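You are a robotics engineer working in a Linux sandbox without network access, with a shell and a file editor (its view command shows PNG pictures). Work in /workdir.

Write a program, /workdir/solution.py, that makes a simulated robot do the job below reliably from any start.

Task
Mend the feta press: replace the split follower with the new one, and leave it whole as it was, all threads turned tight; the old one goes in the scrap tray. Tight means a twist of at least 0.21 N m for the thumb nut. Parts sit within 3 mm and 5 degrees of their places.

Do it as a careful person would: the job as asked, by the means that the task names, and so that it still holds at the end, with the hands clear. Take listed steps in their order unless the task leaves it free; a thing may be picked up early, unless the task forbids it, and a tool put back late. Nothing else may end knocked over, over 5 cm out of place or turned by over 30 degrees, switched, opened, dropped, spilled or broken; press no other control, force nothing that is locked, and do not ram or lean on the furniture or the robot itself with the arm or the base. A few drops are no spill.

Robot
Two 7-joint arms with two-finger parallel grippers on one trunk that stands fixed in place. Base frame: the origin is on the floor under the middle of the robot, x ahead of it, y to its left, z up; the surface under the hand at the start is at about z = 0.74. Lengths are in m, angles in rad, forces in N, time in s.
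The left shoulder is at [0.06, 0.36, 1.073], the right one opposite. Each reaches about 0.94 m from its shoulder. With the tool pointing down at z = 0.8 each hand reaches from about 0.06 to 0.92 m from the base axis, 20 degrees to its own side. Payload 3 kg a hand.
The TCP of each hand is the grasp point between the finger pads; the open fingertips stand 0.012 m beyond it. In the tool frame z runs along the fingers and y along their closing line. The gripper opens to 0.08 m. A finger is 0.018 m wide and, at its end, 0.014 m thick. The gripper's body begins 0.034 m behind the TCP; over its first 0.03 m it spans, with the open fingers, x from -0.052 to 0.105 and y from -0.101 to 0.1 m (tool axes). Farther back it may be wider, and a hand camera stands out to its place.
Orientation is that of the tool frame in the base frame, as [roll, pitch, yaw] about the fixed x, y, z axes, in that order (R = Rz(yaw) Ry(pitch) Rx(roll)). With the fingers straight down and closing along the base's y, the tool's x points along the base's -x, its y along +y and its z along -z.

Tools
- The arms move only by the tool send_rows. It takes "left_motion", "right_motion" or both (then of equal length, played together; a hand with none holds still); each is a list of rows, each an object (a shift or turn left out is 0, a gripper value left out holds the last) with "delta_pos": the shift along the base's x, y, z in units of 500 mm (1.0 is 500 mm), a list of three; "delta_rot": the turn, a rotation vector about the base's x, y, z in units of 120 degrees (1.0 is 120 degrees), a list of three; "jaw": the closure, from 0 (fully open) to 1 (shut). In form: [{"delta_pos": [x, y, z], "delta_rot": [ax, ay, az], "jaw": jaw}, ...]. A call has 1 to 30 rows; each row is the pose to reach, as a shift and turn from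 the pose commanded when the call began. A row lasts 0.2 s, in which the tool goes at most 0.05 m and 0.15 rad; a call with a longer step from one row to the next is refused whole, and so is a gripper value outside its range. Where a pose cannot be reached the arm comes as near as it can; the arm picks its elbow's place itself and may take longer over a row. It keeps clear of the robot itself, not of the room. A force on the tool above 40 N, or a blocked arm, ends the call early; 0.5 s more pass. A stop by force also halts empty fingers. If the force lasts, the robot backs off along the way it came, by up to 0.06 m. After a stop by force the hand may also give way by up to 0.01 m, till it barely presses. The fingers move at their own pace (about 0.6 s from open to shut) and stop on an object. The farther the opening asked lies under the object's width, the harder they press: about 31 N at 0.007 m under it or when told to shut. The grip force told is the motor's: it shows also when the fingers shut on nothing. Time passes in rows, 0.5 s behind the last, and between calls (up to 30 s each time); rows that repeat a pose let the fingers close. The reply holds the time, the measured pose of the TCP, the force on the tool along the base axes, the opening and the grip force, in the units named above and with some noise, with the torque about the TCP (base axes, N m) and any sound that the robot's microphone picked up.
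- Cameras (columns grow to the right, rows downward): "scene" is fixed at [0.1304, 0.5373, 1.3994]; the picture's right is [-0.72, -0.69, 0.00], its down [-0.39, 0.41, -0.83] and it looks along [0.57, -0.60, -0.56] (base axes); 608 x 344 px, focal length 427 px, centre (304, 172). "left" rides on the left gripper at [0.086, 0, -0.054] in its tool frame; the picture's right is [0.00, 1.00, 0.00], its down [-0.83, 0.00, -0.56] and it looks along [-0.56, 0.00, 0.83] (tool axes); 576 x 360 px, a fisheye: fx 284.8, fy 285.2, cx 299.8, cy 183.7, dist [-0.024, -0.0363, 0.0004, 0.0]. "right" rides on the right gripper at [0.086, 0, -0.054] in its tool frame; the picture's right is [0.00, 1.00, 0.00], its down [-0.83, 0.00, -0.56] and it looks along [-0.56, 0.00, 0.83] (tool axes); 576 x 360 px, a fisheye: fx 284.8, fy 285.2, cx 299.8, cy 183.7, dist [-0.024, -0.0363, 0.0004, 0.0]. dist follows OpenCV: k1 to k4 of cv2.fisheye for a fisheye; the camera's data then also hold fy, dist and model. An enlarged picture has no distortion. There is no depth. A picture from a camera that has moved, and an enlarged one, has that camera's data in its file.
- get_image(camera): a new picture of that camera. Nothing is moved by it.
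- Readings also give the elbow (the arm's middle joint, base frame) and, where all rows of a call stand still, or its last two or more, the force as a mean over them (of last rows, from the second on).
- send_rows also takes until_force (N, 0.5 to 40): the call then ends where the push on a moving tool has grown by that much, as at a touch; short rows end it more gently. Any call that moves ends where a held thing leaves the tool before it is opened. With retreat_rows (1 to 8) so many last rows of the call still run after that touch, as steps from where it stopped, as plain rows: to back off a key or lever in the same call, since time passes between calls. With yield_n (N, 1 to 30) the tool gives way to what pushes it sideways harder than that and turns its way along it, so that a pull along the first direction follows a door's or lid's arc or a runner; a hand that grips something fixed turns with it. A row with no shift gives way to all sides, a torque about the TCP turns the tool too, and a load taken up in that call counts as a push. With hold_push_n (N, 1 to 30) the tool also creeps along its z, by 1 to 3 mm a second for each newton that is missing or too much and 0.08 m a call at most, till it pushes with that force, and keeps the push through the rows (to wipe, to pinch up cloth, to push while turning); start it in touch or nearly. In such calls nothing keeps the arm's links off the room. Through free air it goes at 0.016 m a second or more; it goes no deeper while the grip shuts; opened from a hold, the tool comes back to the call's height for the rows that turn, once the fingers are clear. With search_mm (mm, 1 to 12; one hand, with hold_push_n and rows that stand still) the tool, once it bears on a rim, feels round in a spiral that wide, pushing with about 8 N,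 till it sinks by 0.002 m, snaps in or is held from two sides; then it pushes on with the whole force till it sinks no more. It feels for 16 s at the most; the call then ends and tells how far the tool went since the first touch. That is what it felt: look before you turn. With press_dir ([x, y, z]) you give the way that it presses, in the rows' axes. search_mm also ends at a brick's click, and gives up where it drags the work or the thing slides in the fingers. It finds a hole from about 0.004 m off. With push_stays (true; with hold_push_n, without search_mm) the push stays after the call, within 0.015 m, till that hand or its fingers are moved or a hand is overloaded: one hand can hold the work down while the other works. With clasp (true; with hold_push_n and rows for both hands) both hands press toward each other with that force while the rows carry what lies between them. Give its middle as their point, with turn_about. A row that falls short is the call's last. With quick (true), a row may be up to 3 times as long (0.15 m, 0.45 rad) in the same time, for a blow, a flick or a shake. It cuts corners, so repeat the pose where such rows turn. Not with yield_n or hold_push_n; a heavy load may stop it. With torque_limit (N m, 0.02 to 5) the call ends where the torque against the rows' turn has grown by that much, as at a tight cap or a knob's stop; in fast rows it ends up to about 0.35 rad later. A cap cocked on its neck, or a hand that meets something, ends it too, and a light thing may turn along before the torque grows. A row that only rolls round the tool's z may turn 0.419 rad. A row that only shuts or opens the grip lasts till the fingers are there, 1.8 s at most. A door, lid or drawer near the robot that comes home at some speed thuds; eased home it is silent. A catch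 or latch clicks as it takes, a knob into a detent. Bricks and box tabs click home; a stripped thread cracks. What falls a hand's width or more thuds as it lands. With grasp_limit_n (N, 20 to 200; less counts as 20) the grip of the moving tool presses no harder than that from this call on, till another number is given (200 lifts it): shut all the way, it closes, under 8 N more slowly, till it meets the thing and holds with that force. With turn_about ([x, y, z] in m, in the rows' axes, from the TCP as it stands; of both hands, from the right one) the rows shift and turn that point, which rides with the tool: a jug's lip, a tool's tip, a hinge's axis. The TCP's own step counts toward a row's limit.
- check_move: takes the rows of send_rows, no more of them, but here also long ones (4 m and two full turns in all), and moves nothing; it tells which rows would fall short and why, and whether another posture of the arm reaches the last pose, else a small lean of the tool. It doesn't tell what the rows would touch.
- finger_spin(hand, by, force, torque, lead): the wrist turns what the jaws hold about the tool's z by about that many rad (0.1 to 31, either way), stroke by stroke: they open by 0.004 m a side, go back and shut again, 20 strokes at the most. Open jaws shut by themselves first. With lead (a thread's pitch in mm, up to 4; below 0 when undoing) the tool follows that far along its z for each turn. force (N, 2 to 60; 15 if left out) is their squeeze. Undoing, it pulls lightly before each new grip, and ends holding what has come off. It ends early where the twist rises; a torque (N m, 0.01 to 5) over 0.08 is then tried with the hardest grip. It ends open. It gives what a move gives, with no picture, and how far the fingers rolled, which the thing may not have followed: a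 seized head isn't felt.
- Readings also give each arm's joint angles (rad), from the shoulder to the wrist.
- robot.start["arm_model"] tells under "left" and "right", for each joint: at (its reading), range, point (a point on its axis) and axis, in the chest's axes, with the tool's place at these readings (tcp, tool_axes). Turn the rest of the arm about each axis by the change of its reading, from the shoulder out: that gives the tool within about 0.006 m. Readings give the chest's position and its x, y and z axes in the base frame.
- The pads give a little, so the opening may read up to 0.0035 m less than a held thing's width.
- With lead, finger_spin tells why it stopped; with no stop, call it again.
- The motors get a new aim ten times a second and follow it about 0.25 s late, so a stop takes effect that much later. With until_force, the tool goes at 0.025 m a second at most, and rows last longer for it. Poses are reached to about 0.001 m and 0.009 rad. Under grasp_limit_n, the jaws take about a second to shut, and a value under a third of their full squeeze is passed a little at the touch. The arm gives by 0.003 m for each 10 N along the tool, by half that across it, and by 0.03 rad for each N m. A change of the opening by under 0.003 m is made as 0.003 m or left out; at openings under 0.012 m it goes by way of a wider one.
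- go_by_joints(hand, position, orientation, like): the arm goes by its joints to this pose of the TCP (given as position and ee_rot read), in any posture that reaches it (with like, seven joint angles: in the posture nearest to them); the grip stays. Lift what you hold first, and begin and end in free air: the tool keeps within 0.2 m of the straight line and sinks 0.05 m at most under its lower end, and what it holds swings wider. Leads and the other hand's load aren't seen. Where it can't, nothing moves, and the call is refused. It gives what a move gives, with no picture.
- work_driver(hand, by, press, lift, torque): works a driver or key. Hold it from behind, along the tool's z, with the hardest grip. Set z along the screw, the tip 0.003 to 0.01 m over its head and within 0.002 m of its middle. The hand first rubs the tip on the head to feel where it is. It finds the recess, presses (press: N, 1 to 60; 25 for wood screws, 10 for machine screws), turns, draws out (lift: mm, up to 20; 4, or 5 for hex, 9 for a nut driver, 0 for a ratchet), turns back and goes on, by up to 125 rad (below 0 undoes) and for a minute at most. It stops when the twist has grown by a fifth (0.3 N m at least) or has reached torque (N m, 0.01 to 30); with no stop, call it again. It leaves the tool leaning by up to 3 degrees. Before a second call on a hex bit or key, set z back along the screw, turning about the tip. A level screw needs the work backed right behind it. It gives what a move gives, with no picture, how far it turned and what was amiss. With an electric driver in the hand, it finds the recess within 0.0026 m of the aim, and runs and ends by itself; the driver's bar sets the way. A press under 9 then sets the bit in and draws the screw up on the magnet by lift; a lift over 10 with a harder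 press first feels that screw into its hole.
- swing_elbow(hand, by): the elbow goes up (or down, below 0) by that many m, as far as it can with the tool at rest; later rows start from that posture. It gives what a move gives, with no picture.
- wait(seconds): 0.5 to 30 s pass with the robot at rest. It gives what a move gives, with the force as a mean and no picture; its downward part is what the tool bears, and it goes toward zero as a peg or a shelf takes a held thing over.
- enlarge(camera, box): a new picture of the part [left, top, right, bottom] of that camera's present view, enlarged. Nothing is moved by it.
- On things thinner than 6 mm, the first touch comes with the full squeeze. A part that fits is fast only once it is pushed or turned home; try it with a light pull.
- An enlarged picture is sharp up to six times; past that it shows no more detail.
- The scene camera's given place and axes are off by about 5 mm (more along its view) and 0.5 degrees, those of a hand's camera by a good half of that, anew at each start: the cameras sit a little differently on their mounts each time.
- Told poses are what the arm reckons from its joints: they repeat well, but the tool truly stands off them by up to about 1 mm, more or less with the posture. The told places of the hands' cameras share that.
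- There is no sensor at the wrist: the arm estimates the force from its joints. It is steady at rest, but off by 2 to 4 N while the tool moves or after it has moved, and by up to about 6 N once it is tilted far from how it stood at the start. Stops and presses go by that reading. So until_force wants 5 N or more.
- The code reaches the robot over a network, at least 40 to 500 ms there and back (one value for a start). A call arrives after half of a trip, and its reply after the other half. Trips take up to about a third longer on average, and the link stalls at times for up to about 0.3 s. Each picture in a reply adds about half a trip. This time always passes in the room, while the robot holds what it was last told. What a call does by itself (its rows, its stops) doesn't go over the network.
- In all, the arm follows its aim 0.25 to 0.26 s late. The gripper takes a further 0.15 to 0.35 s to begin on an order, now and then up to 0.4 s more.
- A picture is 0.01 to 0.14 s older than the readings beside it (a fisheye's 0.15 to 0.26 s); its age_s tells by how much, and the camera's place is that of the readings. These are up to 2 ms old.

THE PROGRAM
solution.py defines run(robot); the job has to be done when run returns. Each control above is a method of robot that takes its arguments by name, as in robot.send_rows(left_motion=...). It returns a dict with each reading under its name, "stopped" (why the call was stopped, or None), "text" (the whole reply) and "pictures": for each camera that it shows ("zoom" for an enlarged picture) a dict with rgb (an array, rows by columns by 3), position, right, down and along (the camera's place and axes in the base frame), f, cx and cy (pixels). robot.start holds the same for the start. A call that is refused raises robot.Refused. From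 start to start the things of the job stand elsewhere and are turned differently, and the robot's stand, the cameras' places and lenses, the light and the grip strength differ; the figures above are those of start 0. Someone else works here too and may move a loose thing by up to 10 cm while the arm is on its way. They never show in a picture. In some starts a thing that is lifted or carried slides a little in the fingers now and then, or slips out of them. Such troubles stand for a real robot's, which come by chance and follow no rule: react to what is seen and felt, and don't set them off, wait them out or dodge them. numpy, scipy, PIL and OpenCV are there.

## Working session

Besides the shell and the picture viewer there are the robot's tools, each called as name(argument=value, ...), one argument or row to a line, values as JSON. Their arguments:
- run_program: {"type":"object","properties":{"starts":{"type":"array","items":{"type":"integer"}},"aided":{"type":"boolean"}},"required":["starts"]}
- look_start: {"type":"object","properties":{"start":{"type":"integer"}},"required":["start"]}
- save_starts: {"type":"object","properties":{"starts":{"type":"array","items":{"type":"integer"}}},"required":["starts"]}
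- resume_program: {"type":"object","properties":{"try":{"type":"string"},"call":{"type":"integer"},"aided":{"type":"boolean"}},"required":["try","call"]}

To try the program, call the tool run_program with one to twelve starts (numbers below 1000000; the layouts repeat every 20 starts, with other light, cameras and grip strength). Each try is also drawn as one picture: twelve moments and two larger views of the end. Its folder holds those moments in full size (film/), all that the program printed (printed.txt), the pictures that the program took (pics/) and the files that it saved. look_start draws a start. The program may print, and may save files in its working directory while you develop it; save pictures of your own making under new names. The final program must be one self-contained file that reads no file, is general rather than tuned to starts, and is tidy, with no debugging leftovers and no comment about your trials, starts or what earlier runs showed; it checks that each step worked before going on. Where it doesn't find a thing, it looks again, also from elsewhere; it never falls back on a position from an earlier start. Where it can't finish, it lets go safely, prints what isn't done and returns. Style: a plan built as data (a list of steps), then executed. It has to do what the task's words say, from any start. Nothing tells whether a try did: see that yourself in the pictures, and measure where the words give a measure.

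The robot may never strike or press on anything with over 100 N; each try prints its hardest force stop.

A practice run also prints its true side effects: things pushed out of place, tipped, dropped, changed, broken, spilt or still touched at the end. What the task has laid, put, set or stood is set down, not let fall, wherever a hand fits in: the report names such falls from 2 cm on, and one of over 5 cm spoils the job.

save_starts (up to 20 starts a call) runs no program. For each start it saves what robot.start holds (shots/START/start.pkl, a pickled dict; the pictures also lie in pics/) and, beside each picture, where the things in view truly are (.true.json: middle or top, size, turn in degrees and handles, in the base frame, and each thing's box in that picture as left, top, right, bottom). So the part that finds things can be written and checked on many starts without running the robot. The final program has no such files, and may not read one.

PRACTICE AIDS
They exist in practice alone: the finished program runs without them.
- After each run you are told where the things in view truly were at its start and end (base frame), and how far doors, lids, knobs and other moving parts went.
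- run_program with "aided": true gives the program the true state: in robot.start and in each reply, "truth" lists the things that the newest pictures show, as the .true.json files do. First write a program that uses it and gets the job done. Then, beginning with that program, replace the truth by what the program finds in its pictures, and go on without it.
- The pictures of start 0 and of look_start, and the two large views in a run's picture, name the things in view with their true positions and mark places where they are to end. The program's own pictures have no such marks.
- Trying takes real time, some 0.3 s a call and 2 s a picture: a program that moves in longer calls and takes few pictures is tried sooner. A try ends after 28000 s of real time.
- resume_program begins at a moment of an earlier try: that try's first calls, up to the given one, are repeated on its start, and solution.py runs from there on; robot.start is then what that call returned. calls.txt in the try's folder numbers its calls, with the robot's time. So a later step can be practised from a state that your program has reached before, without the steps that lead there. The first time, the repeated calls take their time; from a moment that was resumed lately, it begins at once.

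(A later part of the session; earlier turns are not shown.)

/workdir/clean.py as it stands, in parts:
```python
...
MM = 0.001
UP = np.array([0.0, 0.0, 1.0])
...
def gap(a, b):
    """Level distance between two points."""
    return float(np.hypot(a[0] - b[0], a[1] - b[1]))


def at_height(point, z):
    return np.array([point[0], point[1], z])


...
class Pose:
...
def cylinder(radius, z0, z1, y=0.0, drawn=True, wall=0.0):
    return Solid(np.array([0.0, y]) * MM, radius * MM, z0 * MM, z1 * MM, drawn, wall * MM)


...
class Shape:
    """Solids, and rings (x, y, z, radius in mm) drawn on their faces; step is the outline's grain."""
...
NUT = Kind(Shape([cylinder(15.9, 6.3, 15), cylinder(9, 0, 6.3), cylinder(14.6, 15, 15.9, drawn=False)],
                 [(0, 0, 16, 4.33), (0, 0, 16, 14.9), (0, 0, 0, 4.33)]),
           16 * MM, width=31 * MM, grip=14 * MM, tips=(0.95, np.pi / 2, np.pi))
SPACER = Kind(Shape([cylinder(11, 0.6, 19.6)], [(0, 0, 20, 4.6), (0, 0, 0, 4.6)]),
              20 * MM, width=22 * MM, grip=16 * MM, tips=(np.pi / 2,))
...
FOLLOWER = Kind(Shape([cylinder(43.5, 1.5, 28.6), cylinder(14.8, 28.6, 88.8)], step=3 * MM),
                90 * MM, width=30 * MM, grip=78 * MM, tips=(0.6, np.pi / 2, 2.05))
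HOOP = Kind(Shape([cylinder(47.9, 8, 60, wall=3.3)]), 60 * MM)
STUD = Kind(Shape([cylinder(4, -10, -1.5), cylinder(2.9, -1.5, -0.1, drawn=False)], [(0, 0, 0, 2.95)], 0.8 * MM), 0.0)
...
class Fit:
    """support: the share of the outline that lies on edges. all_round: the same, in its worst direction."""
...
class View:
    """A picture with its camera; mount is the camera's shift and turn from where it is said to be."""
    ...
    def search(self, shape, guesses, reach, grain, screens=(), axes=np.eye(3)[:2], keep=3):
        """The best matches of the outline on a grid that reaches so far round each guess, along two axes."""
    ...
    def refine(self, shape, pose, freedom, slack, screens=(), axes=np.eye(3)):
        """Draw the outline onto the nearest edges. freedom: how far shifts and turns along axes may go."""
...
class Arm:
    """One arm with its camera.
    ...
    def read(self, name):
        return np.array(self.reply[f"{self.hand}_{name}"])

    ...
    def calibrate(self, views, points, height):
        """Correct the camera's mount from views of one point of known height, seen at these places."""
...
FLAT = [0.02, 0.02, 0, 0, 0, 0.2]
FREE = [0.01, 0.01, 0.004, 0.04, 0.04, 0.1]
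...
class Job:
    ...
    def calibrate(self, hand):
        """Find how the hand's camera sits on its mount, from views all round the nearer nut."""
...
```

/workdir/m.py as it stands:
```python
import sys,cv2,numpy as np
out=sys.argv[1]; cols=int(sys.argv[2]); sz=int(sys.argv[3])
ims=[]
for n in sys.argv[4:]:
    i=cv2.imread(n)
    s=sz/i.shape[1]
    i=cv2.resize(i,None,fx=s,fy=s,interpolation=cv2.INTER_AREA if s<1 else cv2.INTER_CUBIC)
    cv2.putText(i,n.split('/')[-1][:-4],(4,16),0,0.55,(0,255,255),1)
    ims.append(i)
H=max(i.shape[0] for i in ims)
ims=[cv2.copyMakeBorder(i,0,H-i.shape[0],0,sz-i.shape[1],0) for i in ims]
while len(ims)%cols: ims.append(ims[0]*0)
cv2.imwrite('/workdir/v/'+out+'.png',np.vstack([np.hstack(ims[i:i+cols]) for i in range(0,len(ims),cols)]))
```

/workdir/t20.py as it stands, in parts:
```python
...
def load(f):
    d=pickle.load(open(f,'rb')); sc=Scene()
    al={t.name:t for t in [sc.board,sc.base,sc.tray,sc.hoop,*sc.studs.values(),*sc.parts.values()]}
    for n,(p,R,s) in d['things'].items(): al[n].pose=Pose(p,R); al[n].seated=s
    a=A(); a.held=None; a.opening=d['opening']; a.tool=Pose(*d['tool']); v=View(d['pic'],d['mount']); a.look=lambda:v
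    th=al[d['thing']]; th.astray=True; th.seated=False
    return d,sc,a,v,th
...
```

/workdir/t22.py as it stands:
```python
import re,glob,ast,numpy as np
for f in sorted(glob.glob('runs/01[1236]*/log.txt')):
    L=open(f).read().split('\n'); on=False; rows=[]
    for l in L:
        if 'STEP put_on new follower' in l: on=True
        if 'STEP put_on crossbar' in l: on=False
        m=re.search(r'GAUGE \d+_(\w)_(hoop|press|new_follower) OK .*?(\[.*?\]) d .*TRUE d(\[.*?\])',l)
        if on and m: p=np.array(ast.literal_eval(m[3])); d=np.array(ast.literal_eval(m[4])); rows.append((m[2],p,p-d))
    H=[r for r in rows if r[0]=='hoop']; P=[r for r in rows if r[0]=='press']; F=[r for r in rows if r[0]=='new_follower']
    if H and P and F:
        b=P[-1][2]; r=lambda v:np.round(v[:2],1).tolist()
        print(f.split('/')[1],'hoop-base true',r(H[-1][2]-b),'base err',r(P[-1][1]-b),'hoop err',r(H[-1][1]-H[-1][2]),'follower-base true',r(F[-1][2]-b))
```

```bash
cd /workdir && ls runs/018_start47 | head -30; ls runs/018_start47 | wc -l; ls runs/018_start47/film runs/018_start47/pics | head -40; cat runs/018_start47/printed.txt | head -20
```

```text
001_l_seek_board.jpg
001_l_seek_board.pkl
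002_l_board.jpg
003_l_seek_press.jpg
003_l_seek_press.pkl
004_l_press.jpg
005_l_seek_scrap_tray.jpg
005_l_seek_scrap_tray.pkl
006_l_scrap_tray.jpg
007_r_seek_new_follower.jpg
007_r_seek_new_follower.pkl
008_r_new_follower.jpg
009_r_right_nut.jpg
010_r_right_nut.jpg
011_r_right_nut.jpg
012_r_right_nut.jpg
013_r_right_nut.jpg
014_r_right_nut.jpg
015_r_right_nut.jpg
016_r_press.jpg
017_l_left_nut.jpg
018_l_left_nut.jpg
019_l_left_nut.jpg
020_l_left_nut.jpg
021_l_left_nut.jpg
022_l_left_nut.jpg
023_l_left_nut.jpg
024_l_press.jpg
025_l_left_nut.jpg
026_l_left_nut.jpg
202
runs/018_start47/film:
00_0s.png
01_49s.png
02_100s.png
03_141s.png
04_199s.png
05_313s.png
06_432s.png
07_670s.png
08_789s.png
09_927s.png
10_1140s.png
11_1277s.png

runs/018_start47/pics:
000_left.json
000_left.png
000_right.json
000_right.png
000_scene.json
000_scene.png
003_left.json
003_left.png
004_zoom.json
004_zoom.png
005_left.json
005_left.png
006_zoom.json
006_zoom.png
008_left.json
008_left.png
009_zoom.json
009_zoom.png
010_right.json
010_right.png
011_zoom.json
011_zoom.png
016_zoom.json
016_zoom.png
020_zoom.json
Trouble: the crossbar has slipped from the right hand
nudge [-1.4, 0.4] [-0.6, 0.1]
Trouble: the left nut has slipped from the left hand
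Trouble: the left nut is not yet seen to stand upright
wring 0.06
wring 0.05
wring 0.38
wring 0.40
wring 0.47
wring 0.68
The press has its new follower and is tight again; the split one is in the scrap tray.
```

```bash
cd /workdir && sed -i 's/01\[1236\]/01[12367]/' t22.py && python3 t22.py; ls runs/018_start47 | grep -v "^[0-9]"; ls runs | wc -l
```

```text
012_start11 hoop-base true [-1.0, -2.0] base err [0.9, -2.5] hoop err [1.6, -0.6] follower-base true [-1.0, -2.0]
012_start13 hoop-base true [0.0, -1.0] base err [0.3, -1.0] hoop err [-0.7, -0.7] follower-base true [0.0, -1.0]
012_start14 hoop-base true [0.0, 2.0] base err [0.3, 2.6] hoop err [0.5, 0.5] follower-base true [-1.0, 2.0]
012_start16 hoop-base true [0.0, 0.0] base err [1.0, -1.8] hoop err [0.7, -2.0] follower-base true [-1.0, -1.0]
012_start19 hoop-base true [1.0, 2.0] base err [0.4, 2.5] hoop err [0.3, 1.2] follower-base true [0.0, 1.0]
012_start8 hoop-base true [-1.0, -1.0] base err [-1.2, -1.8] hoop err [-0.7, -1.1] follower-base true [0.0, -1.0]
012_start9 hoop-base true [1.0, 2.0] base err [0.0, 2.3] hoop err [-1.2, 0.6] follower-base true [0.0, 3.0]
013_start10 hoop-base true [0.0, 0.0] base err [-0.4, 0.8] hoop err [-0.5, 0.7] follower-base true [-2.0, 1.0]
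013_start19 hoop-base true [0.0, 1.0] base err [0.0, 2.8] hoop err [-0.2, 1.5] follower-base true [-1.0, 2.0]
013_start8 hoop-base true [0.0, 0.0] base err [-1.0, -0.7] hoop err [-1.0, -0.7] follower-base true [0.0, 1.0]
013_start9 hoop-base true [-1.0, 1.0] base err [-0.2, 1.4] hoop err [-0.1, 0.0] follower-base true [-1.0, 0.0]
016_start100 hoop-base true [-1.0, 0.0] base err [-1.0, -1.8] hoop err [-0.6, -1.6] follower-base true [-2.0, -2.0]
016_start101 hoop-base true [1.0, -1.0] base err [0.0, -2.1] hoop err [-0.9, -0.8] follower-base true [-1.0, 0.0]
016_start102 hoop-base true [-1.0, 2.0] base err [-1.5, 1.4] hoop err [-1.2, 0.8] follower-base true [-2.0, 1.0]
016_start108 hoop-base true [0.0, 2.0] base err [1.3, 3.2] hoop err [1.5, 0.9] follower-base true [1.0, 4.0]
calls.txt
film
film.png
log.txt
pics
printed.txt
solution.py
95
```

```bash
cd /workdir && cat > t24.py <<'E'
import re,glob,ast,numpy as np,sys
R=[]
for f in sorted(glob.glob(sys.argv[1]+'/log.txt')):
    L=open(f).read().split('\n'); on=False; b=h=None
    for l in L:
        if 'STEP' in l: on='STEP centre' in l
        if not on: continue
        m=re.search(r'BASE (\[.*?\]) yaw (\S+) TRUE d(\[.*?\])',l)
        if m: b=(np.array(ast.literal_eval(m[1])),np.array(ast.literal_eval(m[3])),m[2]); h=None; continue
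        m=re.search(r'GAUGE \d+_(\w)_(hoop|new_follower) OK .*?(\[.*?\]) d .*TRUE d(\[.*?\])',l)
        if m and b is not None:
            p=np.array(ast.literal_eval(m[3])); d=np.array(ast.literal_eval(m[4]))
            if m[2]=='hoop': h=(p,d)
            elif h is not None:
                r=lambda v:np.round(v[:2],1).tolist()
                print(f.split('/')[1],m[1],b[2],'base err',r(b[1]),'hoop rel err',r(h[1]-b[1]),'fol rel err',r(d-b[1]),'| meas hoop',r(h[0]-b[0]),'fol',r(p-b[0]))
                R.append([*(h[1]-b[1])[:2],*(d-b[1])[:2],m[1]=='r']); b=None
R=np.array(R); print(R.mean(0),R.std(0))
E
python3 t24.py 'runs/01[67]*'
```

```text
017_start110 r 5.4 base err [0.3, -1.2] hoop rel err [-0.8, 0.3] fol rel err [-1.5, 0.6] | meas hoop [-0.8, -0.7] fol [-1.5, -0.4]
017_start110 r 5.4 base err [-0.1, -0.5] hoop rel err [-0.7, -0.7] fol rel err [-1.2, -0.8] | meas hoop [-0.7, -0.7] fol [-1.2, -0.8]
017_start110 r 5.4 base err [-0.0, -0.2] hoop rel err [-1.0, -1.1] fol rel err [-2.0, -0.5] | meas hoop [-1.0, -1.1] fol [-1.0, -1.5]
017_start111 r -14.1 base err [-0.0, 0.7] hoop rel err [-0.3, 0.5] fol rel err [-0.5, -0.3] | meas hoop [-1.3, 0.5] fol [-2.5, 0.7]
017_start111 r -14.1 base err [-0.1, 0.7] hoop rel err [-0.7, 0.1] fol rel err [-0.1, 0.6] | meas hoop [-0.7, 0.1] fol [-0.1, 1.6]
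017_start111 r -14.0 base err [0.0, 0.8] hoop rel err [-0.8, 0.3] fol rel err [-1.1, 0.1] | meas hoop [-0.8, 0.3] fol [-1.1, 1.1]
017_start112 l 8.9 base err [0.4, 0.9] hoop rel err [-1.0, -0.4] fol rel err [-0.4, 0.3] | meas hoop [-1.0, 1.6] fol [-0.4, 2.3]
017_start112 l 8.8 base err [0.3, 0.9] hoop rel err [-0.7, -0.8] fol rel err [-1.3, -0.6] | meas hoop [0.3, 0.2] fol [-0.3, 0.4]
017_start115 r -10.6 base err [-0.8, 0.1] hoop rel err [-1.2, -0.1] fol rel err [-20.2, 220.9] | meas hoop [-0.2, -0.1] fol [-1.2, -0.1]
017_start116 r -17.7 base err [-0.4, -0.2] hoop rel err [-0.5, 0.7] fol rel err [-1.1, 0.1] | meas hoop [-1.5, 1.7] fol [-2.1, 1.1]
017_start116 r -17.6 base err [-0.4, 0.1] hoop rel err [-0.7, -0.3] fol rel err [-1.0, 0.4] | meas hoop [-0.7, 0.7] fol [-1.0, 0.4]
017_start117 l -14.6 base err [0.5, -0.1] hoop rel err [-0.7, -0.4] fol rel err [-0.9, 0.5] | meas hoop [-0.7, 0.6] fol [-0.9, 0.5]
017_start118 l -24.8 base err [-0.2, -0.6] hoop rel err [-0.2, 0.1] fol rel err [0.2, 0.4] | meas hoop [-0.2, -0.9] fol [0.2, -0.6]
017_start120 r -9.0 base err [1.3, -0.5] hoop rel err [-0.6, -0.4] fol rel err [-1.0, -0.8] | meas hoop [-0.6, -0.4] fol [-1.0, 0.2]
017_start121 l 0.4 base err [-0.2, 0.8] hoop rel err [-0.2, -0.8] fol rel err [-1.4, -0.1] | meas hoop [-1.2, -1.8] fol [-1.4, -1.1]
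017_start121 l 0.4 base err [0.0, 0.8] hoop rel err [-0.4, -0.2] fol rel err [-1.2, -0.1] | meas hoop [-0.4, -1.2] fol [-0.2, -0.1]
[-0.65625 -0.2     -2.16875 13.79375  0.625  ] [ 0.27606329  0.49371044  4.68544538 53.47658914  0.48412292]
```

```bash
cd /workdir && python3 m.py a 2 640 runs/018_start47/103_r_hoop.jpg runs/018_start47/104_r_new_follower.jpg runs/018_start59/093_r_hoop_X.jpg runs/018_start59/097_r_hoop.jpg; cat t20.py
```

```text
import pickle,glob,sys,time,numpy as np
from clean import *
class A: pass
def load(f):
    d=pickle.load(open(f,'rb')); sc=Scene()
    al={t.name:t for t in [sc.board,sc.base,sc.tray,sc.hoop,*sc.studs.values(),*sc.parts.values()]}
    for n,(p,R,s) in d['things'].items(): al[n].pose=Pose(p,R); al[n].seated=s
    a=A(); a.held=None; a.opening=d['opening']; a.tool=Pose(*d['tool']); v=View(d['pic'],d['mount']); a.look=lambda:v
    th=al[d['thing']]; th.astray=True; th.seated=False
    return d,sc,a,v,th
if __name__=='__main__':
  for s,first,cnt in [(103,86,5),(104,84,4),(105,97,3),(106,92,4),(107,94,4),(108,119,4),(109,98,5)]:
    if str(s) not in sys.argv[1:]: continue
    for f in [f for f in sorted(glob.glob(f'runs/016_start{s}/*seek*.pkl')) if int(f.split('/')[-1][:3])>=first][:cnt]:
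        d,sc,a,v,th=load(f); sc.identify=lambda *x:False; t0=time.time(); F=[]
        cb=sc.could_be
        def cb2(t,v,fit):
            r=cb(t,v,fit)
            if r: F.append(fit)
            return r
        sc.could_be=cb2
        T=[t for t in d['truth'] if t['name']==d['thing']]; c=np.array(T[0]['centre']) if T else np.zeros(3)
        sc.seek(a,th,d['centre'],0.18,th.pose.yaw); mid=lambda f:f.pose(th.kind.height/2*UP)
        good=[f for f in F if np.linalg.norm(mid(f)-c)<.012]; bad=[f for f in F if np.linalg.norm(mid(f)-c)>=.012]
        sh=lambda f:'%.2f/%.2f w%.2f d%s t%.0f'%(f.support,f.all_round,v.warmth(th.kind.shape,f.pose),np.round((mid(f)-c)*1000).astype(int),np.degrees(f.pose.tilt))
        print(s,f.split('/')[-1][:3],'off %.2f'%np.abs(c-d['centre'])[:2].max(),'true t',T[0]['tilt'] if T else '','GOOD',sh(good[0]) if good else '-','BAD',len(bad),sh(bad[0]) if bad else '-','cpu %.0f'%(time.time()-t0),flush=True)
```

View /workdir/v/a.png

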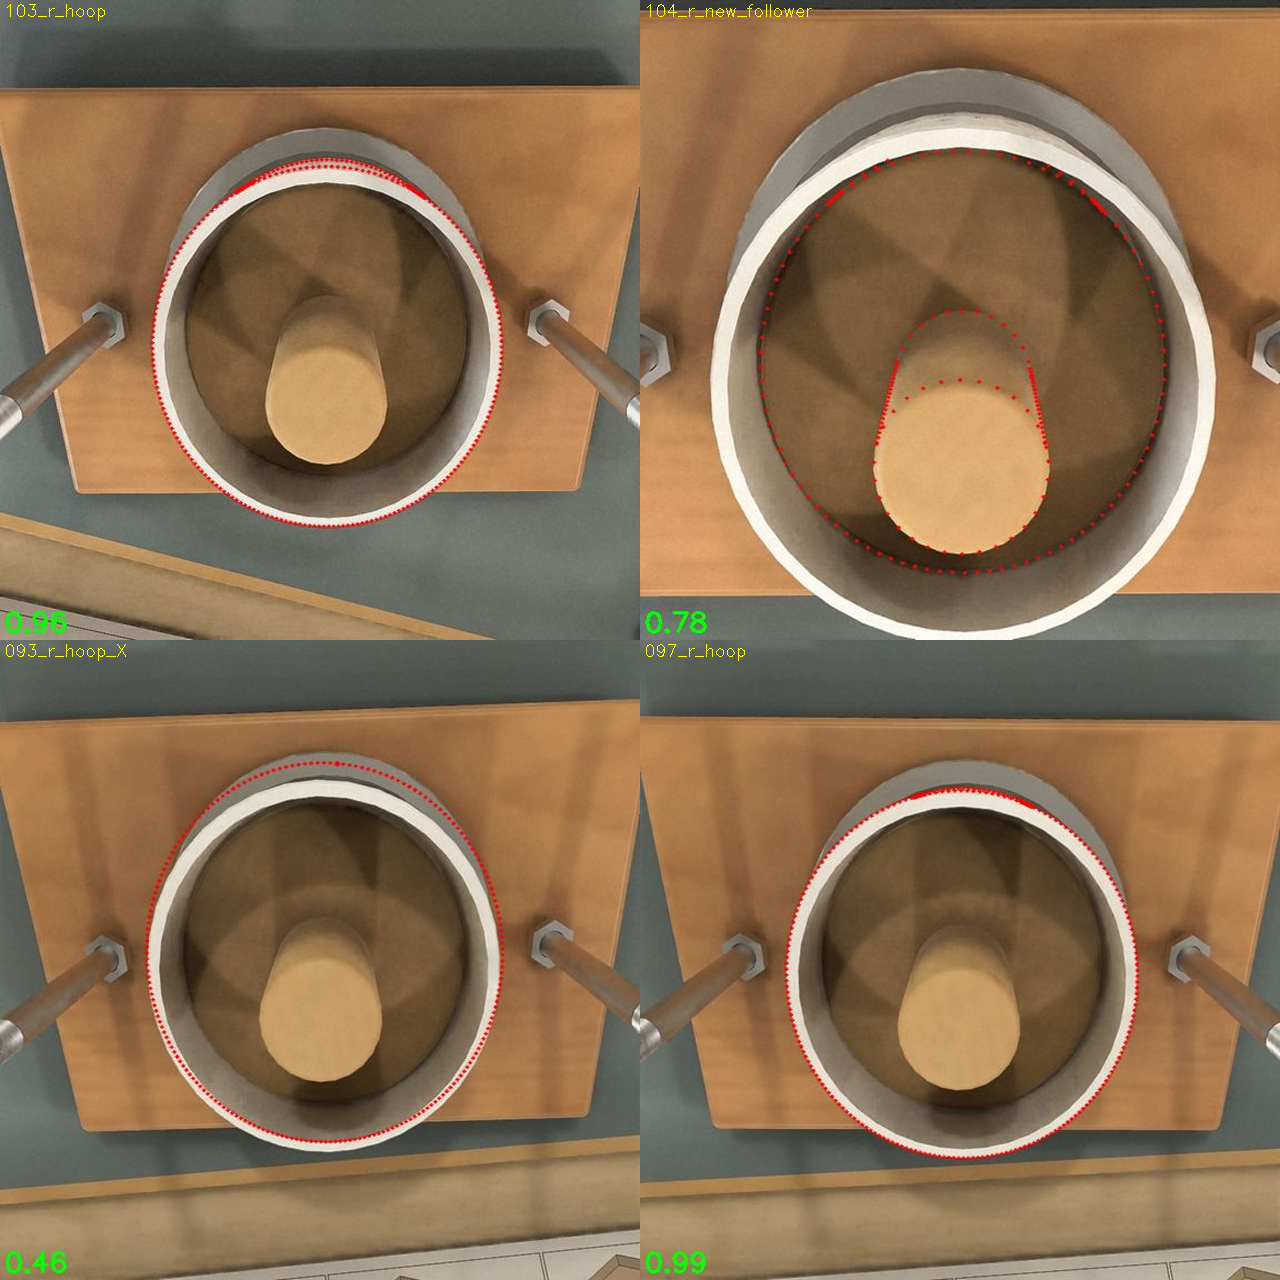

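```bash
cd /workdir && cat runs/017_start110/pics/011_zoom.json | head -c 900; echo; ls runs/017_start110/pics | grep -c zoom.png; grep -c GAUGE runs/017_start110/log.txt; grep -c "GAUGE.*nothing" runs/017_start110/log.txt; grep MOUNT runs/017_start110/log.txt; head -12 runs/017_start110/calls.txt | cut -c1-200; ls runs/017_start110/pics | grep true | head -3
```

```text
260
260
0
  62.0  MOUNT right [-0.7, 1.7, 8.5, 0.9, 0.2, -0.5] [607.0, -151.0, 911.1]
  97.0  MOUNT left [2.4, -0.5, 0.9, 4.0, 4.3, -0.6] [598.5, -0.8, 911.0]
1 1.8 s send_rows
2 4.1 s send_rows
3 4.6 s get_image
4 7.0 s enlarge
5 7.9 s get_image
6 18.6 s enlarge
7 19.6 s get_image
8 22.5 s enlarge
9 23.4 s get_image
10 24.5 s enlarge
11 27.5 s send_rows
12 29.9 s send_rowscat: runs/017_start110/pics/011_zoom.json: No such file or directory
```

```bash
cd /workdir && ls runs/017_start110/pics | sed -n 1,20p; cat runs/017_start110/pics/004_zoom.json; echo; sed -n 1,40p t23.py
```

```text
000_left.json
000_left.png
000_right.json
000_right.png
000_scene.json
000_scene.png
003_left.json
003_left.png
004_zoom.json
004_zoom.png
006_left.json
006_left.png
007_zoom.json
007_zoom.png
009_left.json
009_left.png
010_zoom.json
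010_zoom.png
011_right.json
011_right.png
{"position": [0.3629, 0.1998, 1.1532], "right": [0.0007, 1.0, -0.0003], "down": [0.8278, -0.0004, 0.5612], "along": [0.5612, -0.0006, -0.8278], "f": 134.3, "cx": 287.8, "cy": 287.8, "age_s": 0.173}
import pickle,glob,sys,time,json,numpy as np
from clean import *
from t20 import load
class R: start=pickle.load(open('shots/0/start.pkl','rb'))
for f,h in [('runs/017_start113/107_l_seek_crossbar.pkl','left'),('runs/017_start119/087_r_seek_crossbar.pkl','right'),('runs/017_start119/120_r_seek_crossbar.pkl','right')]:
    d,sc,a,v,th=load(f); j=Job(R); j.scene=sc; arm=j.arms[h]
    print(f,np.round(th.pose.p,3),np.degrees(th.pose.tilt),np.round(sc.base.pose.p,3))
    for k in range(4):
        t0=time.time(); at=j.best_grip(arm,th); tool=j.grip_pose(th,*at); print('  ',np.round(at,3),'room %.1f'%(1000*j.room(th,tool)),'%.1fs'%(time.time()-t0)); j.blocked_grips.append(tool)
# tilted bar
D='runs/017_start110/'
d,sc,a,v,th=load([f for f in sorted(glob.glob(D+'*.pkl')) if int(f.split('/')[-1][:3])>128][0])
import re
from PIL import Image
L=open(D+'log.txt').read().split('\n')
bar=sc.parts['crossbar']; bar.seated=True
sc.parts['split follower'].pose=sc.hoop.pose
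for n in ('left spacer','right spacer','left nut','right nut'): sc.parts[n].seated=False; sc.parts[n].pose=Pose(np.array([.4,.3,.74]))
for call,tp,yaw in [(405,[594.7,-74.7,877.2],1.68),(412,[594.6,-74.9,877.2],1.68),(428,[594.3,-75.1,877.9],1.68),(451,[594.6,-75.2,878.0],1.68),(706,[595.8,-75.4,912.6],1.66),(710,[595.3,-74.2,963.2],0)]:
    cp=Pose(np.array(tp)/1000,down(yaw))([.086,0,-.054]); fs=sorted(glob.glob(D+'pics/*_zoom.json'),key=lambda f:np.linalg.norm(json.load(open(f))['position']-cp)); print(fs[0][-14:],np.round((json.load(open(fs[0]))['position']-cp)*1000,1),end=' ')
    pic=json.load(open(fs[0])); pic['rgb']=np.array(Image.open(fs[0][:-4]+'png').convert('RGB'))
    a.tool=Pose(np.array(tp)/1000,down(yaw)); a.opening=.052; a.camera=Pose(np.array([.086,0,-.054]))
    v=View(pic,np.array([-0.7, 1.7, 8.5, 0.9, 0.2, -0.5])/1000); a.look_closely=lambda *x:v
    bar.pose=Pose(np.array([.5946,-.074,.8599]),turn(np.radians(6)))
    print(call,sc.gauge(a,bar),np.round(bar.pose.p*1000,1),'%.1f'%np.degrees(bar.pose.tilt))
```

```bash
cd /workdir && cat > t25.py <<'E'
import re,glob,ast,json,pickle,sys,numpy as np
from PIL import Image
from clean import *
def items(pat):
    out=[]
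    for D in sorted(glob.glob(pat)):
        L=open(D+'/log.txt').read().split('\n'); Z=sorted(glob.glob(D+'/pics/*_zoom.json'),key=lambda f:int(f.split('/')[-1].split('_')[0]))
        G=[l for l in L if ' GAUGE ' in l]
        if len(G)!=len(Z): print('skip',D,len(G),len(Z)); continue
        k=0; mount={}; step=''; base=None
        for l in L:
            if 'STEP' in l: step=l.split('STEP')[1].strip(); base=None
            m=re.search(r'MOUNT (\w+) (\[.*?\])',l)
            if m: mount[m[1][0]]=np.array(ast.literal_eval(m[2]))/1000
            m=re.search(r'BASE (\[.*?\]) yaw (\S+) ?(?:TRUE d(\[.*?\]))?',l)
            if m: base=(np.array(ast.literal_eval(m[1]))/1000,float(m[2]),np.array(ast.literal_eval(m[3]))/1000 if m[3] else None)
            if ' GAUGE ' not in l: continue
            z=Z[k]; k+=1
            m=re.search(r'GAUGE (\d+)_(\w)_(\w+) (OK|FAIL) .*?(\[.*?\]) d (\[.*?\])(?:.*TRUE d(\[.*?\]))?',l)
            if not m or m[2] not in mount: continue
            p=np.array(ast.literal_eval(m[5]))/1000
            out.append(dict(run=D,n=m[1],hand=m[2],name=m[3],ok=m[4]=='OK',p=p,guess=p-np.array(ast.literal_eval(m[6]))/1000,true=p-np.array(ast.literal_eval(m[7]))/1000 if m[7] else None,step=step,base=base,z=z,mount=mount[m[2]],t=float(l.split()[0])))
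    return out
def view(it):
    pic=json.load(open(it['z'])); pic['rgb']=np.array(Image.open(it['z'][:-4]+'png').convert('RGB')); return View(pic,it['mount'])
def fit(v,shape,guess,reach,screens=(),freedom=FLAT):
    grain=min(0.7*shape.step,2*MM)
    likely=v.search(shape,[guess],reach,grain,screens,keep=2)
    return max([v.refine(shape,p,freedom,2*grain,screens) for p in likely],key=Fit.score)
if __name__=='__main__':
    I=[i for i in items('runs/01[78]*') if i['name']=='hoop']
    print(len(I))
    V=[view(i) for i in I]
    for name,sh in [('old',HOOP.shape),('ring',Shape([cylinder(47.9,8,60,wall=3.3)],[(0,0,60,44.6)])),('ring59',Shape([cylinder(47.9,8,59,wall=3.3)],[(0,0,59,44.6)])),('44',Shape([cylinder(47.9,8,60,wall=3.3)],[(0,0,60,44.0)])),('45',Shape([cylinder(47.9,8,60,wall=3.3)],[(0,0,60,45.2)]))]:
        E=[];S=[];E2=[]
        for i,v in zip(I,V):
            f=fit(v,sh,Pose(i['guess']),0.025); S.append((f.support,f.all_round))
            if i['true'] is not None:
                if i['base'] and 'centre' in i['step']: E.append((f.pose.p-i['true']-i['base'][2])[:2])
                else: E2.append((f.pose.p-i['true'])[:2])
        S=np.array(S); print(name,'support',S.mean(0).round(2),S.min(0).round(2),'rel err',(np.mean(E,0)*1000).round(2),(np.std(E,0)*1000).round(2),len(E),'abs',(np.median(E2,0)*1000).round(2),len(E2))
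E
python3 t25.py
```

```text
67
old support [0.92 0.76] [0.47 0.32] rel err [-0.87 -0.21] [0.87 0.46] 17 abs [-1.05 -0.55] 11
ring support [0.93 0.8 ] [0.74 0.44] rel err [-0.59 -0.18] [0.28 0.47] 17 abs [-1.06 -0.62] 11
ring59 support [0.9  0.77] [0.55 0.44] rel err [-0.51 -0.16] [0.31 0.46] 17 abs [-1.08 -0.66] 11
44 support [0.73 0.61] [0.35 0.23] rel err [-0.7  -0.19] [0.28 0.49] 17 abs [-1.   -0.67] 11
45 support [0.74 0.59] [0.37 0.27] rel err [-0.74 -0.18] [0.29 0.49] 17 abs [-1.07 -0.68] 11
```

```bash
cd /workdir && python3 - <<'E'
import re,glob,ast,numpy as np
M={'left':[],'right':[]}
for f in sorted(glob.glob('runs/01[2-8]*/log.txt')):
    for m in re.finditer(r'MOUNT (\w+) (\[.*?\]) (\[.*?\])',open(f).read()):
        M[m[1]].append(ast.literal_eval(m[2])+ast.literal_eval(m[3])[2:])
for h in M:
    A=np.array(M[h]); print(h,len(A),A.mean(0).round(2),A.std(0).round(2))
E
```

```text
left 67 [ 2.0000e-02  7.1000e-01  1.4000e+00  3.9700e+00 -6.4000e-01 -8.1000e-01
  9.1101e+02] [1.95 1.68 3.48 2.5  2.45 2.27 0.03]
right 67 [-4.5000e-01  7.8000e-01  2.1700e+00  4.5300e+00  2.0000e-01 -1.4000e-01
  9.1101e+02] [1.46 1.77 3.07 2.97 2.21 2.48 0.04]
```

```bash
cd /workdir && grep "GAUGE\|MOUNT" runs/018_start47/log.txt | sed -n 5,22p | cut -c1-150; python3 m.py a 3 420 runs/018_start47/01[0-5]_r_right_nut.jpg
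```

```text
  20.3  GAUGE 009_r_right_nut OK 0.84/0.73 w0.16 [626.9, -120.5, 900.9] d [0.3, 0.3, 5.9] yaw 19.6 tilt 0.1  
  26.9  GAUGE 010_r_right_nut OK 0.81/0.67 w0.27 [629.9, -117.2, 901.4] d [3.0, 3.3, 0.5] yaw 0.0 tilt 0.0  
  30.3  GAUGE 011_r_right_nut OK 0.79/0.69 w0.28 [630.5, -120.1, 901.3] d [3.6, 0.4, 0.4] yaw 0.0 tilt 0.0  
  33.4  GAUGE 012_r_right_nut OK 0.72/0.60 w0.29 [627.9, -120.9, 901.0] d [1.0, -0.4, 0.1] yaw 0.0 tilt 0.0  
  36.8  GAUGE 013_r_right_nut OK 0.81/0.71 w0.20 [626.3, -119.1, 900.6] d [-0.6, 1.4, -0.3] yaw 0.0 tilt 0.0  
  39.5  GAUGE 014_r_right_nut OK 0.77/0.66 w0.29 [627.6, -121.4, 901.1] d [0.7, -0.9, 0.2] yaw 0.0 tilt 0.0  
  43.7  GAUGE 015_r_right_nut OK 0.78/0.67 w0.29 [629.9, -119.3, 901.9] d [3.0, 1.2, 1.0] yaw 0.0 tilt 0.0  
  43.7  MOUNT right [1.5, -1.7, 5.4, 4.3, 0.1, 0.5] [628.3, -119.1, 911.1]
  43.7  GAUGE 016_r_press OK 0.80/0.61 w0.16 [602.4, -48.8, 749.0] d [1.0, 1.4, 0.0] yaw 20.1 tilt 0.0  
  53.0  GAUGE 017_l_left_nut OK 0.77/0.63 w0.27 [575.7, 22.0, 897.9] d [-1.0, 0.5, 2.9] yaw 20.1 tilt 0.5  
  55.2  GAUGE 018_l_left_nut OK 0.81/0.71 w0.29 [575.0, 20.4, 898.3] d [-0.7, -1.6, 0.4] yaw 0.0 tilt 0.0  
  58.6  GAUGE 019_l_left_nut OK 0.81/0.70 w0.24 [575.9, 23.6, 898.4] d [0.3, 1.5, 0.5] yaw 0.0 tilt 0.0  
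  62.0  GAUGE 020_l_left_nut OK 0.80/0.64 w0.26 [579.5, 23.6, 898.3] d [3.9, 1.5, 0.4] yaw 0.0 tilt 0.0  
  65.5  GAUGE 021_l_left_nut OK 0.83/0.69 w0.30 [580.1, 19.9, 898.4] d [4.5, -2.2, 0.5] yaw 0.0 tilt 0.0  
  68.2  GAUGE 022_l_left_nut OK 0.73/0.60 w0.29 [579.6, 23.0, 899.5] d [3.9, 0.9, 1.6] yaw 0.0 tilt 0.0  
  72.4  GAUGE 023_l_left_nut OK 0.69/0.59 w0.28 [575.8, 23.8, 898.9] d [0.1, 1.7, 1.0] yaw 0.0 tilt 0.0  
  72.4  MOUNT left [-0.5, 0.9, 4.0, 5.0, -1.4, -4.9] [577.5, 21.6, 911.0]
  72.4  GAUGE 024_l_press OK 0.76/0.58 w0.26 [602.7, -48.9, 749.0] d [0.3, -0.1, 0.0] yaw 19.8 tilt 0.0  
```

View /workdir/v/a.png

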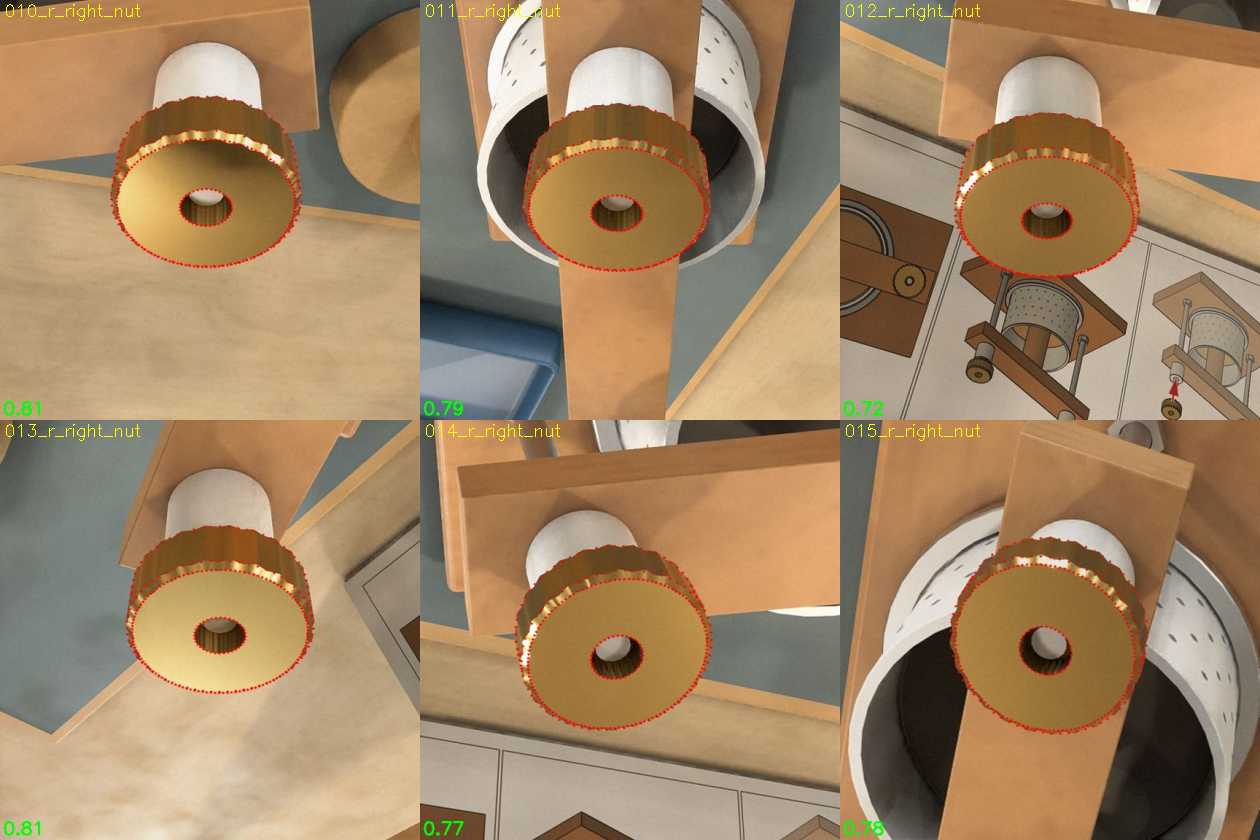

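```bash
cd /workdir && cat > t26.py <<'E'
import re,glob,ast,json,pickle,sys,numpy as np
from PIL import Image
from clean import *
def cal_items(pat):
    out=[]
    for D in sorted(glob.glob(pat)):
        L=open(D+'/log.txt').read().split('\n'); Z=sorted(glob.glob(D+'/pics/*_zoom.json'),key=lambda f:int(f.split('/')[-1].split('_')[0]))
        k=0; rec=[]
        for l in L:
            if 'STEP take_off' in l: break
            if ' GAUGE ' in l:
                m=re.search(r'GAUGE (\d+)_(\w)_(\w+) (OK|FAIL) .*?(\[.*?\]) d',l)
                if m: rec.append((Z[k],np.array(ast.literal_eval(m[5]))/1000,m[4]))
                k+=1
            m=re.search(r'MOUNT (\w+) (\[.*?\])',l)
            if m and all(r[2]=='OK' for r in rec[-6:]): out.append((D,m[1],rec[-6:],np.array(ast.literal_eval(m[2]))))
    return out
def pic(z):
    p=json.load(open(z)); p['rgb']=np.array(Image.open(z[:-4]+'png').convert('RGB')); return p
def nut(r=15.9,top=14.9,hole=4.33,z0=6.3,z1=15):
    return Shape([cylinder(r,z0,z1),cylinder(9,0,z0),cylinder(14.6,15,15.9,drawn=False)],[(0,0,16,hole),(0,0,16,top),(0,0,0,hole)])
class A: hand='x'
def cal(views,ps,shape,height=0.911):
    F=[v.refine(shape,Pose(p),[.01,.01,.01,0,0,0],1*MM) for v,p in zip(views,ps)]
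    a=A(); a.mount=np.zeros(6); Arm.calibrate(a,views,[f.pose.p+16*MM*UP for f in F],height)
    return a.mount,np.mean([f.support for f in F]),[f.pose.p[2] for f in F]
if __name__=='__main__':
    C=cal_items('runs/01[78]*'); print(len(C))
    var={'old':nut(),'16':nut(16.0,15.0),'16.1':nut(16.1,15.0),'16.1/15.1':nut(16.1,15.1),'15.9/15.1':nut(15.9,15.1),'z6':nut(16.0,15.0,z0=6.0),'z6.6':nut(16.0,15.0,z0=6.6)}
    R={k:[] for k in var}
    for D,h,rec,old in C:
        V=[View(pic(r[0])) for r in rec]
        for k,sh in var.items():
            m,s,z=cal(V,[r[1] for r in rec],sh); R[k].append([*m*1000,s,1000*(z[5]-np.mean(z[:4]))])
    for k in R: print(k,np.mean(R[k],0).round(2),np.std(R[k],0).round(2))
E
time python3 t26.py
```

```text
48
old [-0.23  0.74  1.75  4.62 -0.35 -0.55  0.78  0.93] [1.62 1.77 3.27 2.47 2.25 2.39 0.01 0.55]
16 [-0.24  0.42  1.2   2.68 -0.29 -0.32  0.77  0.4 ] [1.62 1.77 3.28 2.5  2.21 2.4  0.01 0.57]
16.1 [-0.24  0.23  0.91  1.56 -0.32 -0.21  0.77  0.06] [1.63 1.78 3.28 2.46 2.21 2.4  0.01 0.49]
16.1/15.1 [-0.25  0.09  0.66  0.75 -0.23 -0.09  0.77 -0.13] [1.63 1.78 3.28 2.5  2.21 2.41 0.01 0.56]
15.9/15.1 [-0.24  0.39  1.11  2.55 -0.24 -0.27  0.72  0.56] [1.63 1.77 3.27 2.55 2.26 2.46 0.01 0.67]
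z6 [-0.24  0.31  1.06  2.08 -0.27 -0.27  0.78  0.4 ] [1.63 1.78 3.29 2.52 2.21 2.39 0.01 0.57]
z6.6 [-0.23  0.51  1.33  3.21 -0.32 -0.38  0.75  0.4 ] [1.62 1.77 3.27 2.48 2.23 2.39 0.01 0.56]
real	0m46.472s
user	0m45.481s
sys	0m0.900s
```

```bash
cd /workdir && cat > t27.py <<'E'
from t25 import *
from t26 import cal_items,cal,pic,nut
NEW=nut(16.1,15.1,z0=6.2)
M={}
for D,h,rec,old in cal_items('runs/017*'):
    M[D,h[0]]=cal([View(pic(r[0])) for r in rec],[r[1] for r in rec],NEW)[0]
I=[i for i in items('runs/017*') if i['ok'] and (i['run'],i['hand']) in M]
H=Shape([cylinder(47.9,8,60,wall=3.3)],[(0,0,60,44.6)])
res={}
last={}
for i in I:
    if 'centre' not in i['step']: continue
    n=i['name']
    for tag in ('old','new'):
        j=dict(i); j['mount']=i['mount'] if tag=='old' else M[i['run'],i['hand']]; v=view(j)
        sh=STUD.shape if 'stud' in n else H if n=='hoop' else FOLLOWER.shape
        scr=[(HOOP.shape,last[tag,'hoop'])] if n=='new_follower' and (tag,'hoop') in last else []
        f=v.refine(sh,Pose(i['p']),FLAT,1.5*MM,scr); prev=last.get((tag,'name')); last[tag,n]=f.pose; last[tag,'name']=n
        if (n=='hoop' or (n=='new_follower' and prev=='hoop')) and i['true'] is not None and i['base'] and i['base'][2] is not None:
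            b=(last[tag,'left_stud'].p+last[tag,'right_stud'].p)/2; bt=i['base'][0]-i['base'][2]
            e=((f.pose.p-b)-(i['true']-bt))[:2]*1000
            if np.abs(e).max()<5: res.setdefault((n,tag),[]).append(e); res.setdefault(('base',tag),[]).append((b-bt)[:2]*1000); res.setdefault(('span',tag),[]).append([1000*gap(last[tag,'left_stud'].p,last[tag,'right_stud'].p)])
for k in sorted(res): print(k,len(res[k]),np.mean(res[k],0).round(2),np.std(res[k],0).round(2))
E
time python3 t27.py
```

```text
('base', 'new') 31 [-0.25  0.21] [0.43 0.65]
('base', 'old') 31 [0.07 0.15] [0.44 0.63]
('hoop', 'new') 16 [-0.49 -0.19] [0.29 0.47]
('hoop', 'old') 16 [-0.58 -0.2 ] [0.26 0.48]
('new_follower', 'new') 15 [-0.45 -0.  ] [0.38 0.43]
('new_follower', 'old') 15 [-0.92  0.02] [0.49 0.45]
('span', 'new') 31 [150.74] [0.28]
('span', 'old') 31 [149.83] [0.27]
real	0m20.060s
user	0m18.606s
sys	0m1.579s
```

```bash
cd /workdir && cat > t28.py <<'E'
from t25 import *
from t26 import cal_items,cal,pic,nut
NEW=nut(16.1,15.1,z0=6.2)
M={}
for D,h,rec,old in cal_items('runs/01[78]*'):
    M[D,h[0]]=cal([View(pic(r[0])) for r in rec],[r[1] for r in rec],NEW)[0]
I=[i for i in items('runs/01[78]*') if i['ok'] and (i['run'],i['hand']) in M]
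H=Shape([cylinder(47.9,8,60,wall=3.3)],[(0,0,60,44.6)])
def stud(up): return Shape([cylinder(4,-10,-1.5+up),cylinder(2.9,-1.5+up,-0.1+up,drawn=False)],[(0,0,up,2.95)],0.8*MM)
res={}
for i in I:
    n=i['name'].split('_')[-1]; st=i['step'].split()[0]
    if n not in('stud','hoop','nut','spacer','follower') or st in('recover','calibrate','survey'): continue
    key=(n,st,i['step'].split()[2 if 'left' in i['step'] or 'right' in i['step'] else -1] if len(i['step'].split())>1 else '', 'high' if i['p'][2]>0.912 else 'low' if i['p'][2]<.76 else 'mid')
    if len(res.get(key,[]))>=20: continue
    P=[]
    for tag in ('old','new'):
        j=dict(i); j['mount']=i['mount'] if tag=='old' else M[i['run'],i['hand']]; v=view(j)
        sh={'stud':STUD.shape if tag=='old' else stud(0.6),'hoop':HOOP.shape if tag=='old' else H,'nut':NUT.shape if tag=='old' else NEW,'spacer':SPACER.shape,'follower':FOLLOWER.shape}[n]
        P.append(v.refine(sh,Pose(i['p']),FLAT if n in('stud','hoop') or st=='centre' else FREE,1.5*MM).pose.p)
    fw=at_height(v.camera.R[:,1],0); fw/=np.linalg.norm(fw)
    e=[(P[1]-P[0])@fw,(P[1]-P[0])[2]]+([(i['p']-i['true'])@fw] if i['true'] is not None else [np.nan])
    res.setdefault(key,[]).append(np.array(e)*1000)
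for k in sorted(res): print(k,len(res[k]),'new-old fw,z | old err fw',np.nanmedian(res[k],0).round(2),np.nanstd(res[k],0).round(2))
E
time python3 t28.py 2>/dev/null
```

```text
('follower', 'centre', 'follower', 'mid') 20 new-old fw,z | old err fw [ 0.15  0.   -0.7 ] [ 0.37  0.   16.15]
('follower', 'put_on', 'follower', 'high') 20 new-old fw,z | old err fw [-0.7   0.88  0.88] [ 0.05  0.07 49.77]
('follower', 'put_on', 'follower', 'low') 20 new-old fw,z | old err fw [-0.5   0.86  0.65] [0.17 0.1  0.52]
('follower', 'put_on', 'follower', 'mid') 20 new-old fw,z | old err fw [-0.55  0.83  0.24] [ 0.33  0.36 24.54]
('follower', 'scrap', 'follower', 'low') 20 new-old fw,z | old err fw [-0.46  0.89  0.85] [ 0.08  0.04 11.37]
('follower', 'scrap', 'follower', 'mid') 20 new-old fw,z | old err fw [-0.57  0.85  0.69] [0.32 0.49 1.03]
('hoop', 'centre', 'follower', 'mid') 20 new-old fw,z | old err fw [-0.16  0.   -0.56] [0.04 0.   0.58]
('hoop', 'put_on', 'follower', 'mid') 20 new-old fw,z | old err fw [-0.25  0.   -0.51] [0.15 0.   0.64]
('nut', 'run_down', 'nut', 'high') 20 new-old fw,z | old err fw [ 0.08  0.26 -0.35] [0.27 0.16 0.76]
('nut', 'run_down', 'nut', 'low') 20 new-old fw,z | old err fw [ 0.12  0.21 -0.85] [0.14 0.24 0.55]
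('nut', 'run_down', 'nut', 'mid') 20 new-old fw,z | old err fw [ 0.09  0.33 -0.1 ] [0.17 0.26 0.82]
('nut', 'take_off', 'nut', 'high') 20 new-old fw,z | old err fw [-0.04  0.37 -0.06] [0.33 0.18 0.61]
('nut', 'take_off', 'nut', 'low') 20 new-old fw,z | old err fw [ 0.28 -0.21 -1.1 ] [0.1 0.1 0.6]
('nut', 'take_off', 'nut', 'mid') 20 new-old fw,z | old err fw [ 0.07  0.34 -1.45] [0.14 0.15 0.5 ]
('nut', 'tighten', 'nut', 'mid') 20 new-old fw,z | old err fw [ 0.11  0.25 -0.24] [0.15 0.2  0.61]
('spacer', 'put_on', 'spacer', 'high') 20 new-old fw,z | old err fw [-0.91  0.88  0.25] [0.05 0.05 0.76]
('spacer', 'put_on', 'spacer', 'low') 20 new-old fw,z | old err fw [-0.88  0.86 -0.05] [0.09 0.05 0.54]
('spacer', 'put_on', 'spacer', 'mid') 20 new-old fw,z | old err fw [-0.74  0.87  0.15] [0.06 0.08 0.82]
('spacer', 'take_off', 'spacer', 'high') 20 new-old fw,z | old err fw [-0.92  0.88  0.25] [0.07 0.12 0.67]
('spacer', 'take_off', 'spacer', 'low') 20 new-old fw,z | old err fw [-0.73  0.89  0.19] [0.06 0.05 0.88]
('spacer', 'take_off', 'spacer', 'mid') 20 new-old fw,z | old err fw [-0.79  0.86  0.2 ] [0.2  0.1  0.74]
('stud', 'centre', 'follower', 'mid') 20 new-old fw,z | old err fw [-0.57  0.     nan] [0.04 0.    nan]
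('stud', 'put_on', 'crossbar', 'mid') 20 new-old fw,z | old err fw [-0.68  0.     nan] [0.03 0.    nan]
('stud', 'put_on', 'spacer', 'mid') 20 new-old fw,z | old err fw [-0.52  0.     nan] [0.03 0.    nan]
('stud', 'run_down', 'nut', 'mid') 20 new-old fw,z | old err fw [-0.53  0.     nan] [0.03 0.    nan]
real	1m29.890s
user	1m21.146s
sys	0m8.471s
```

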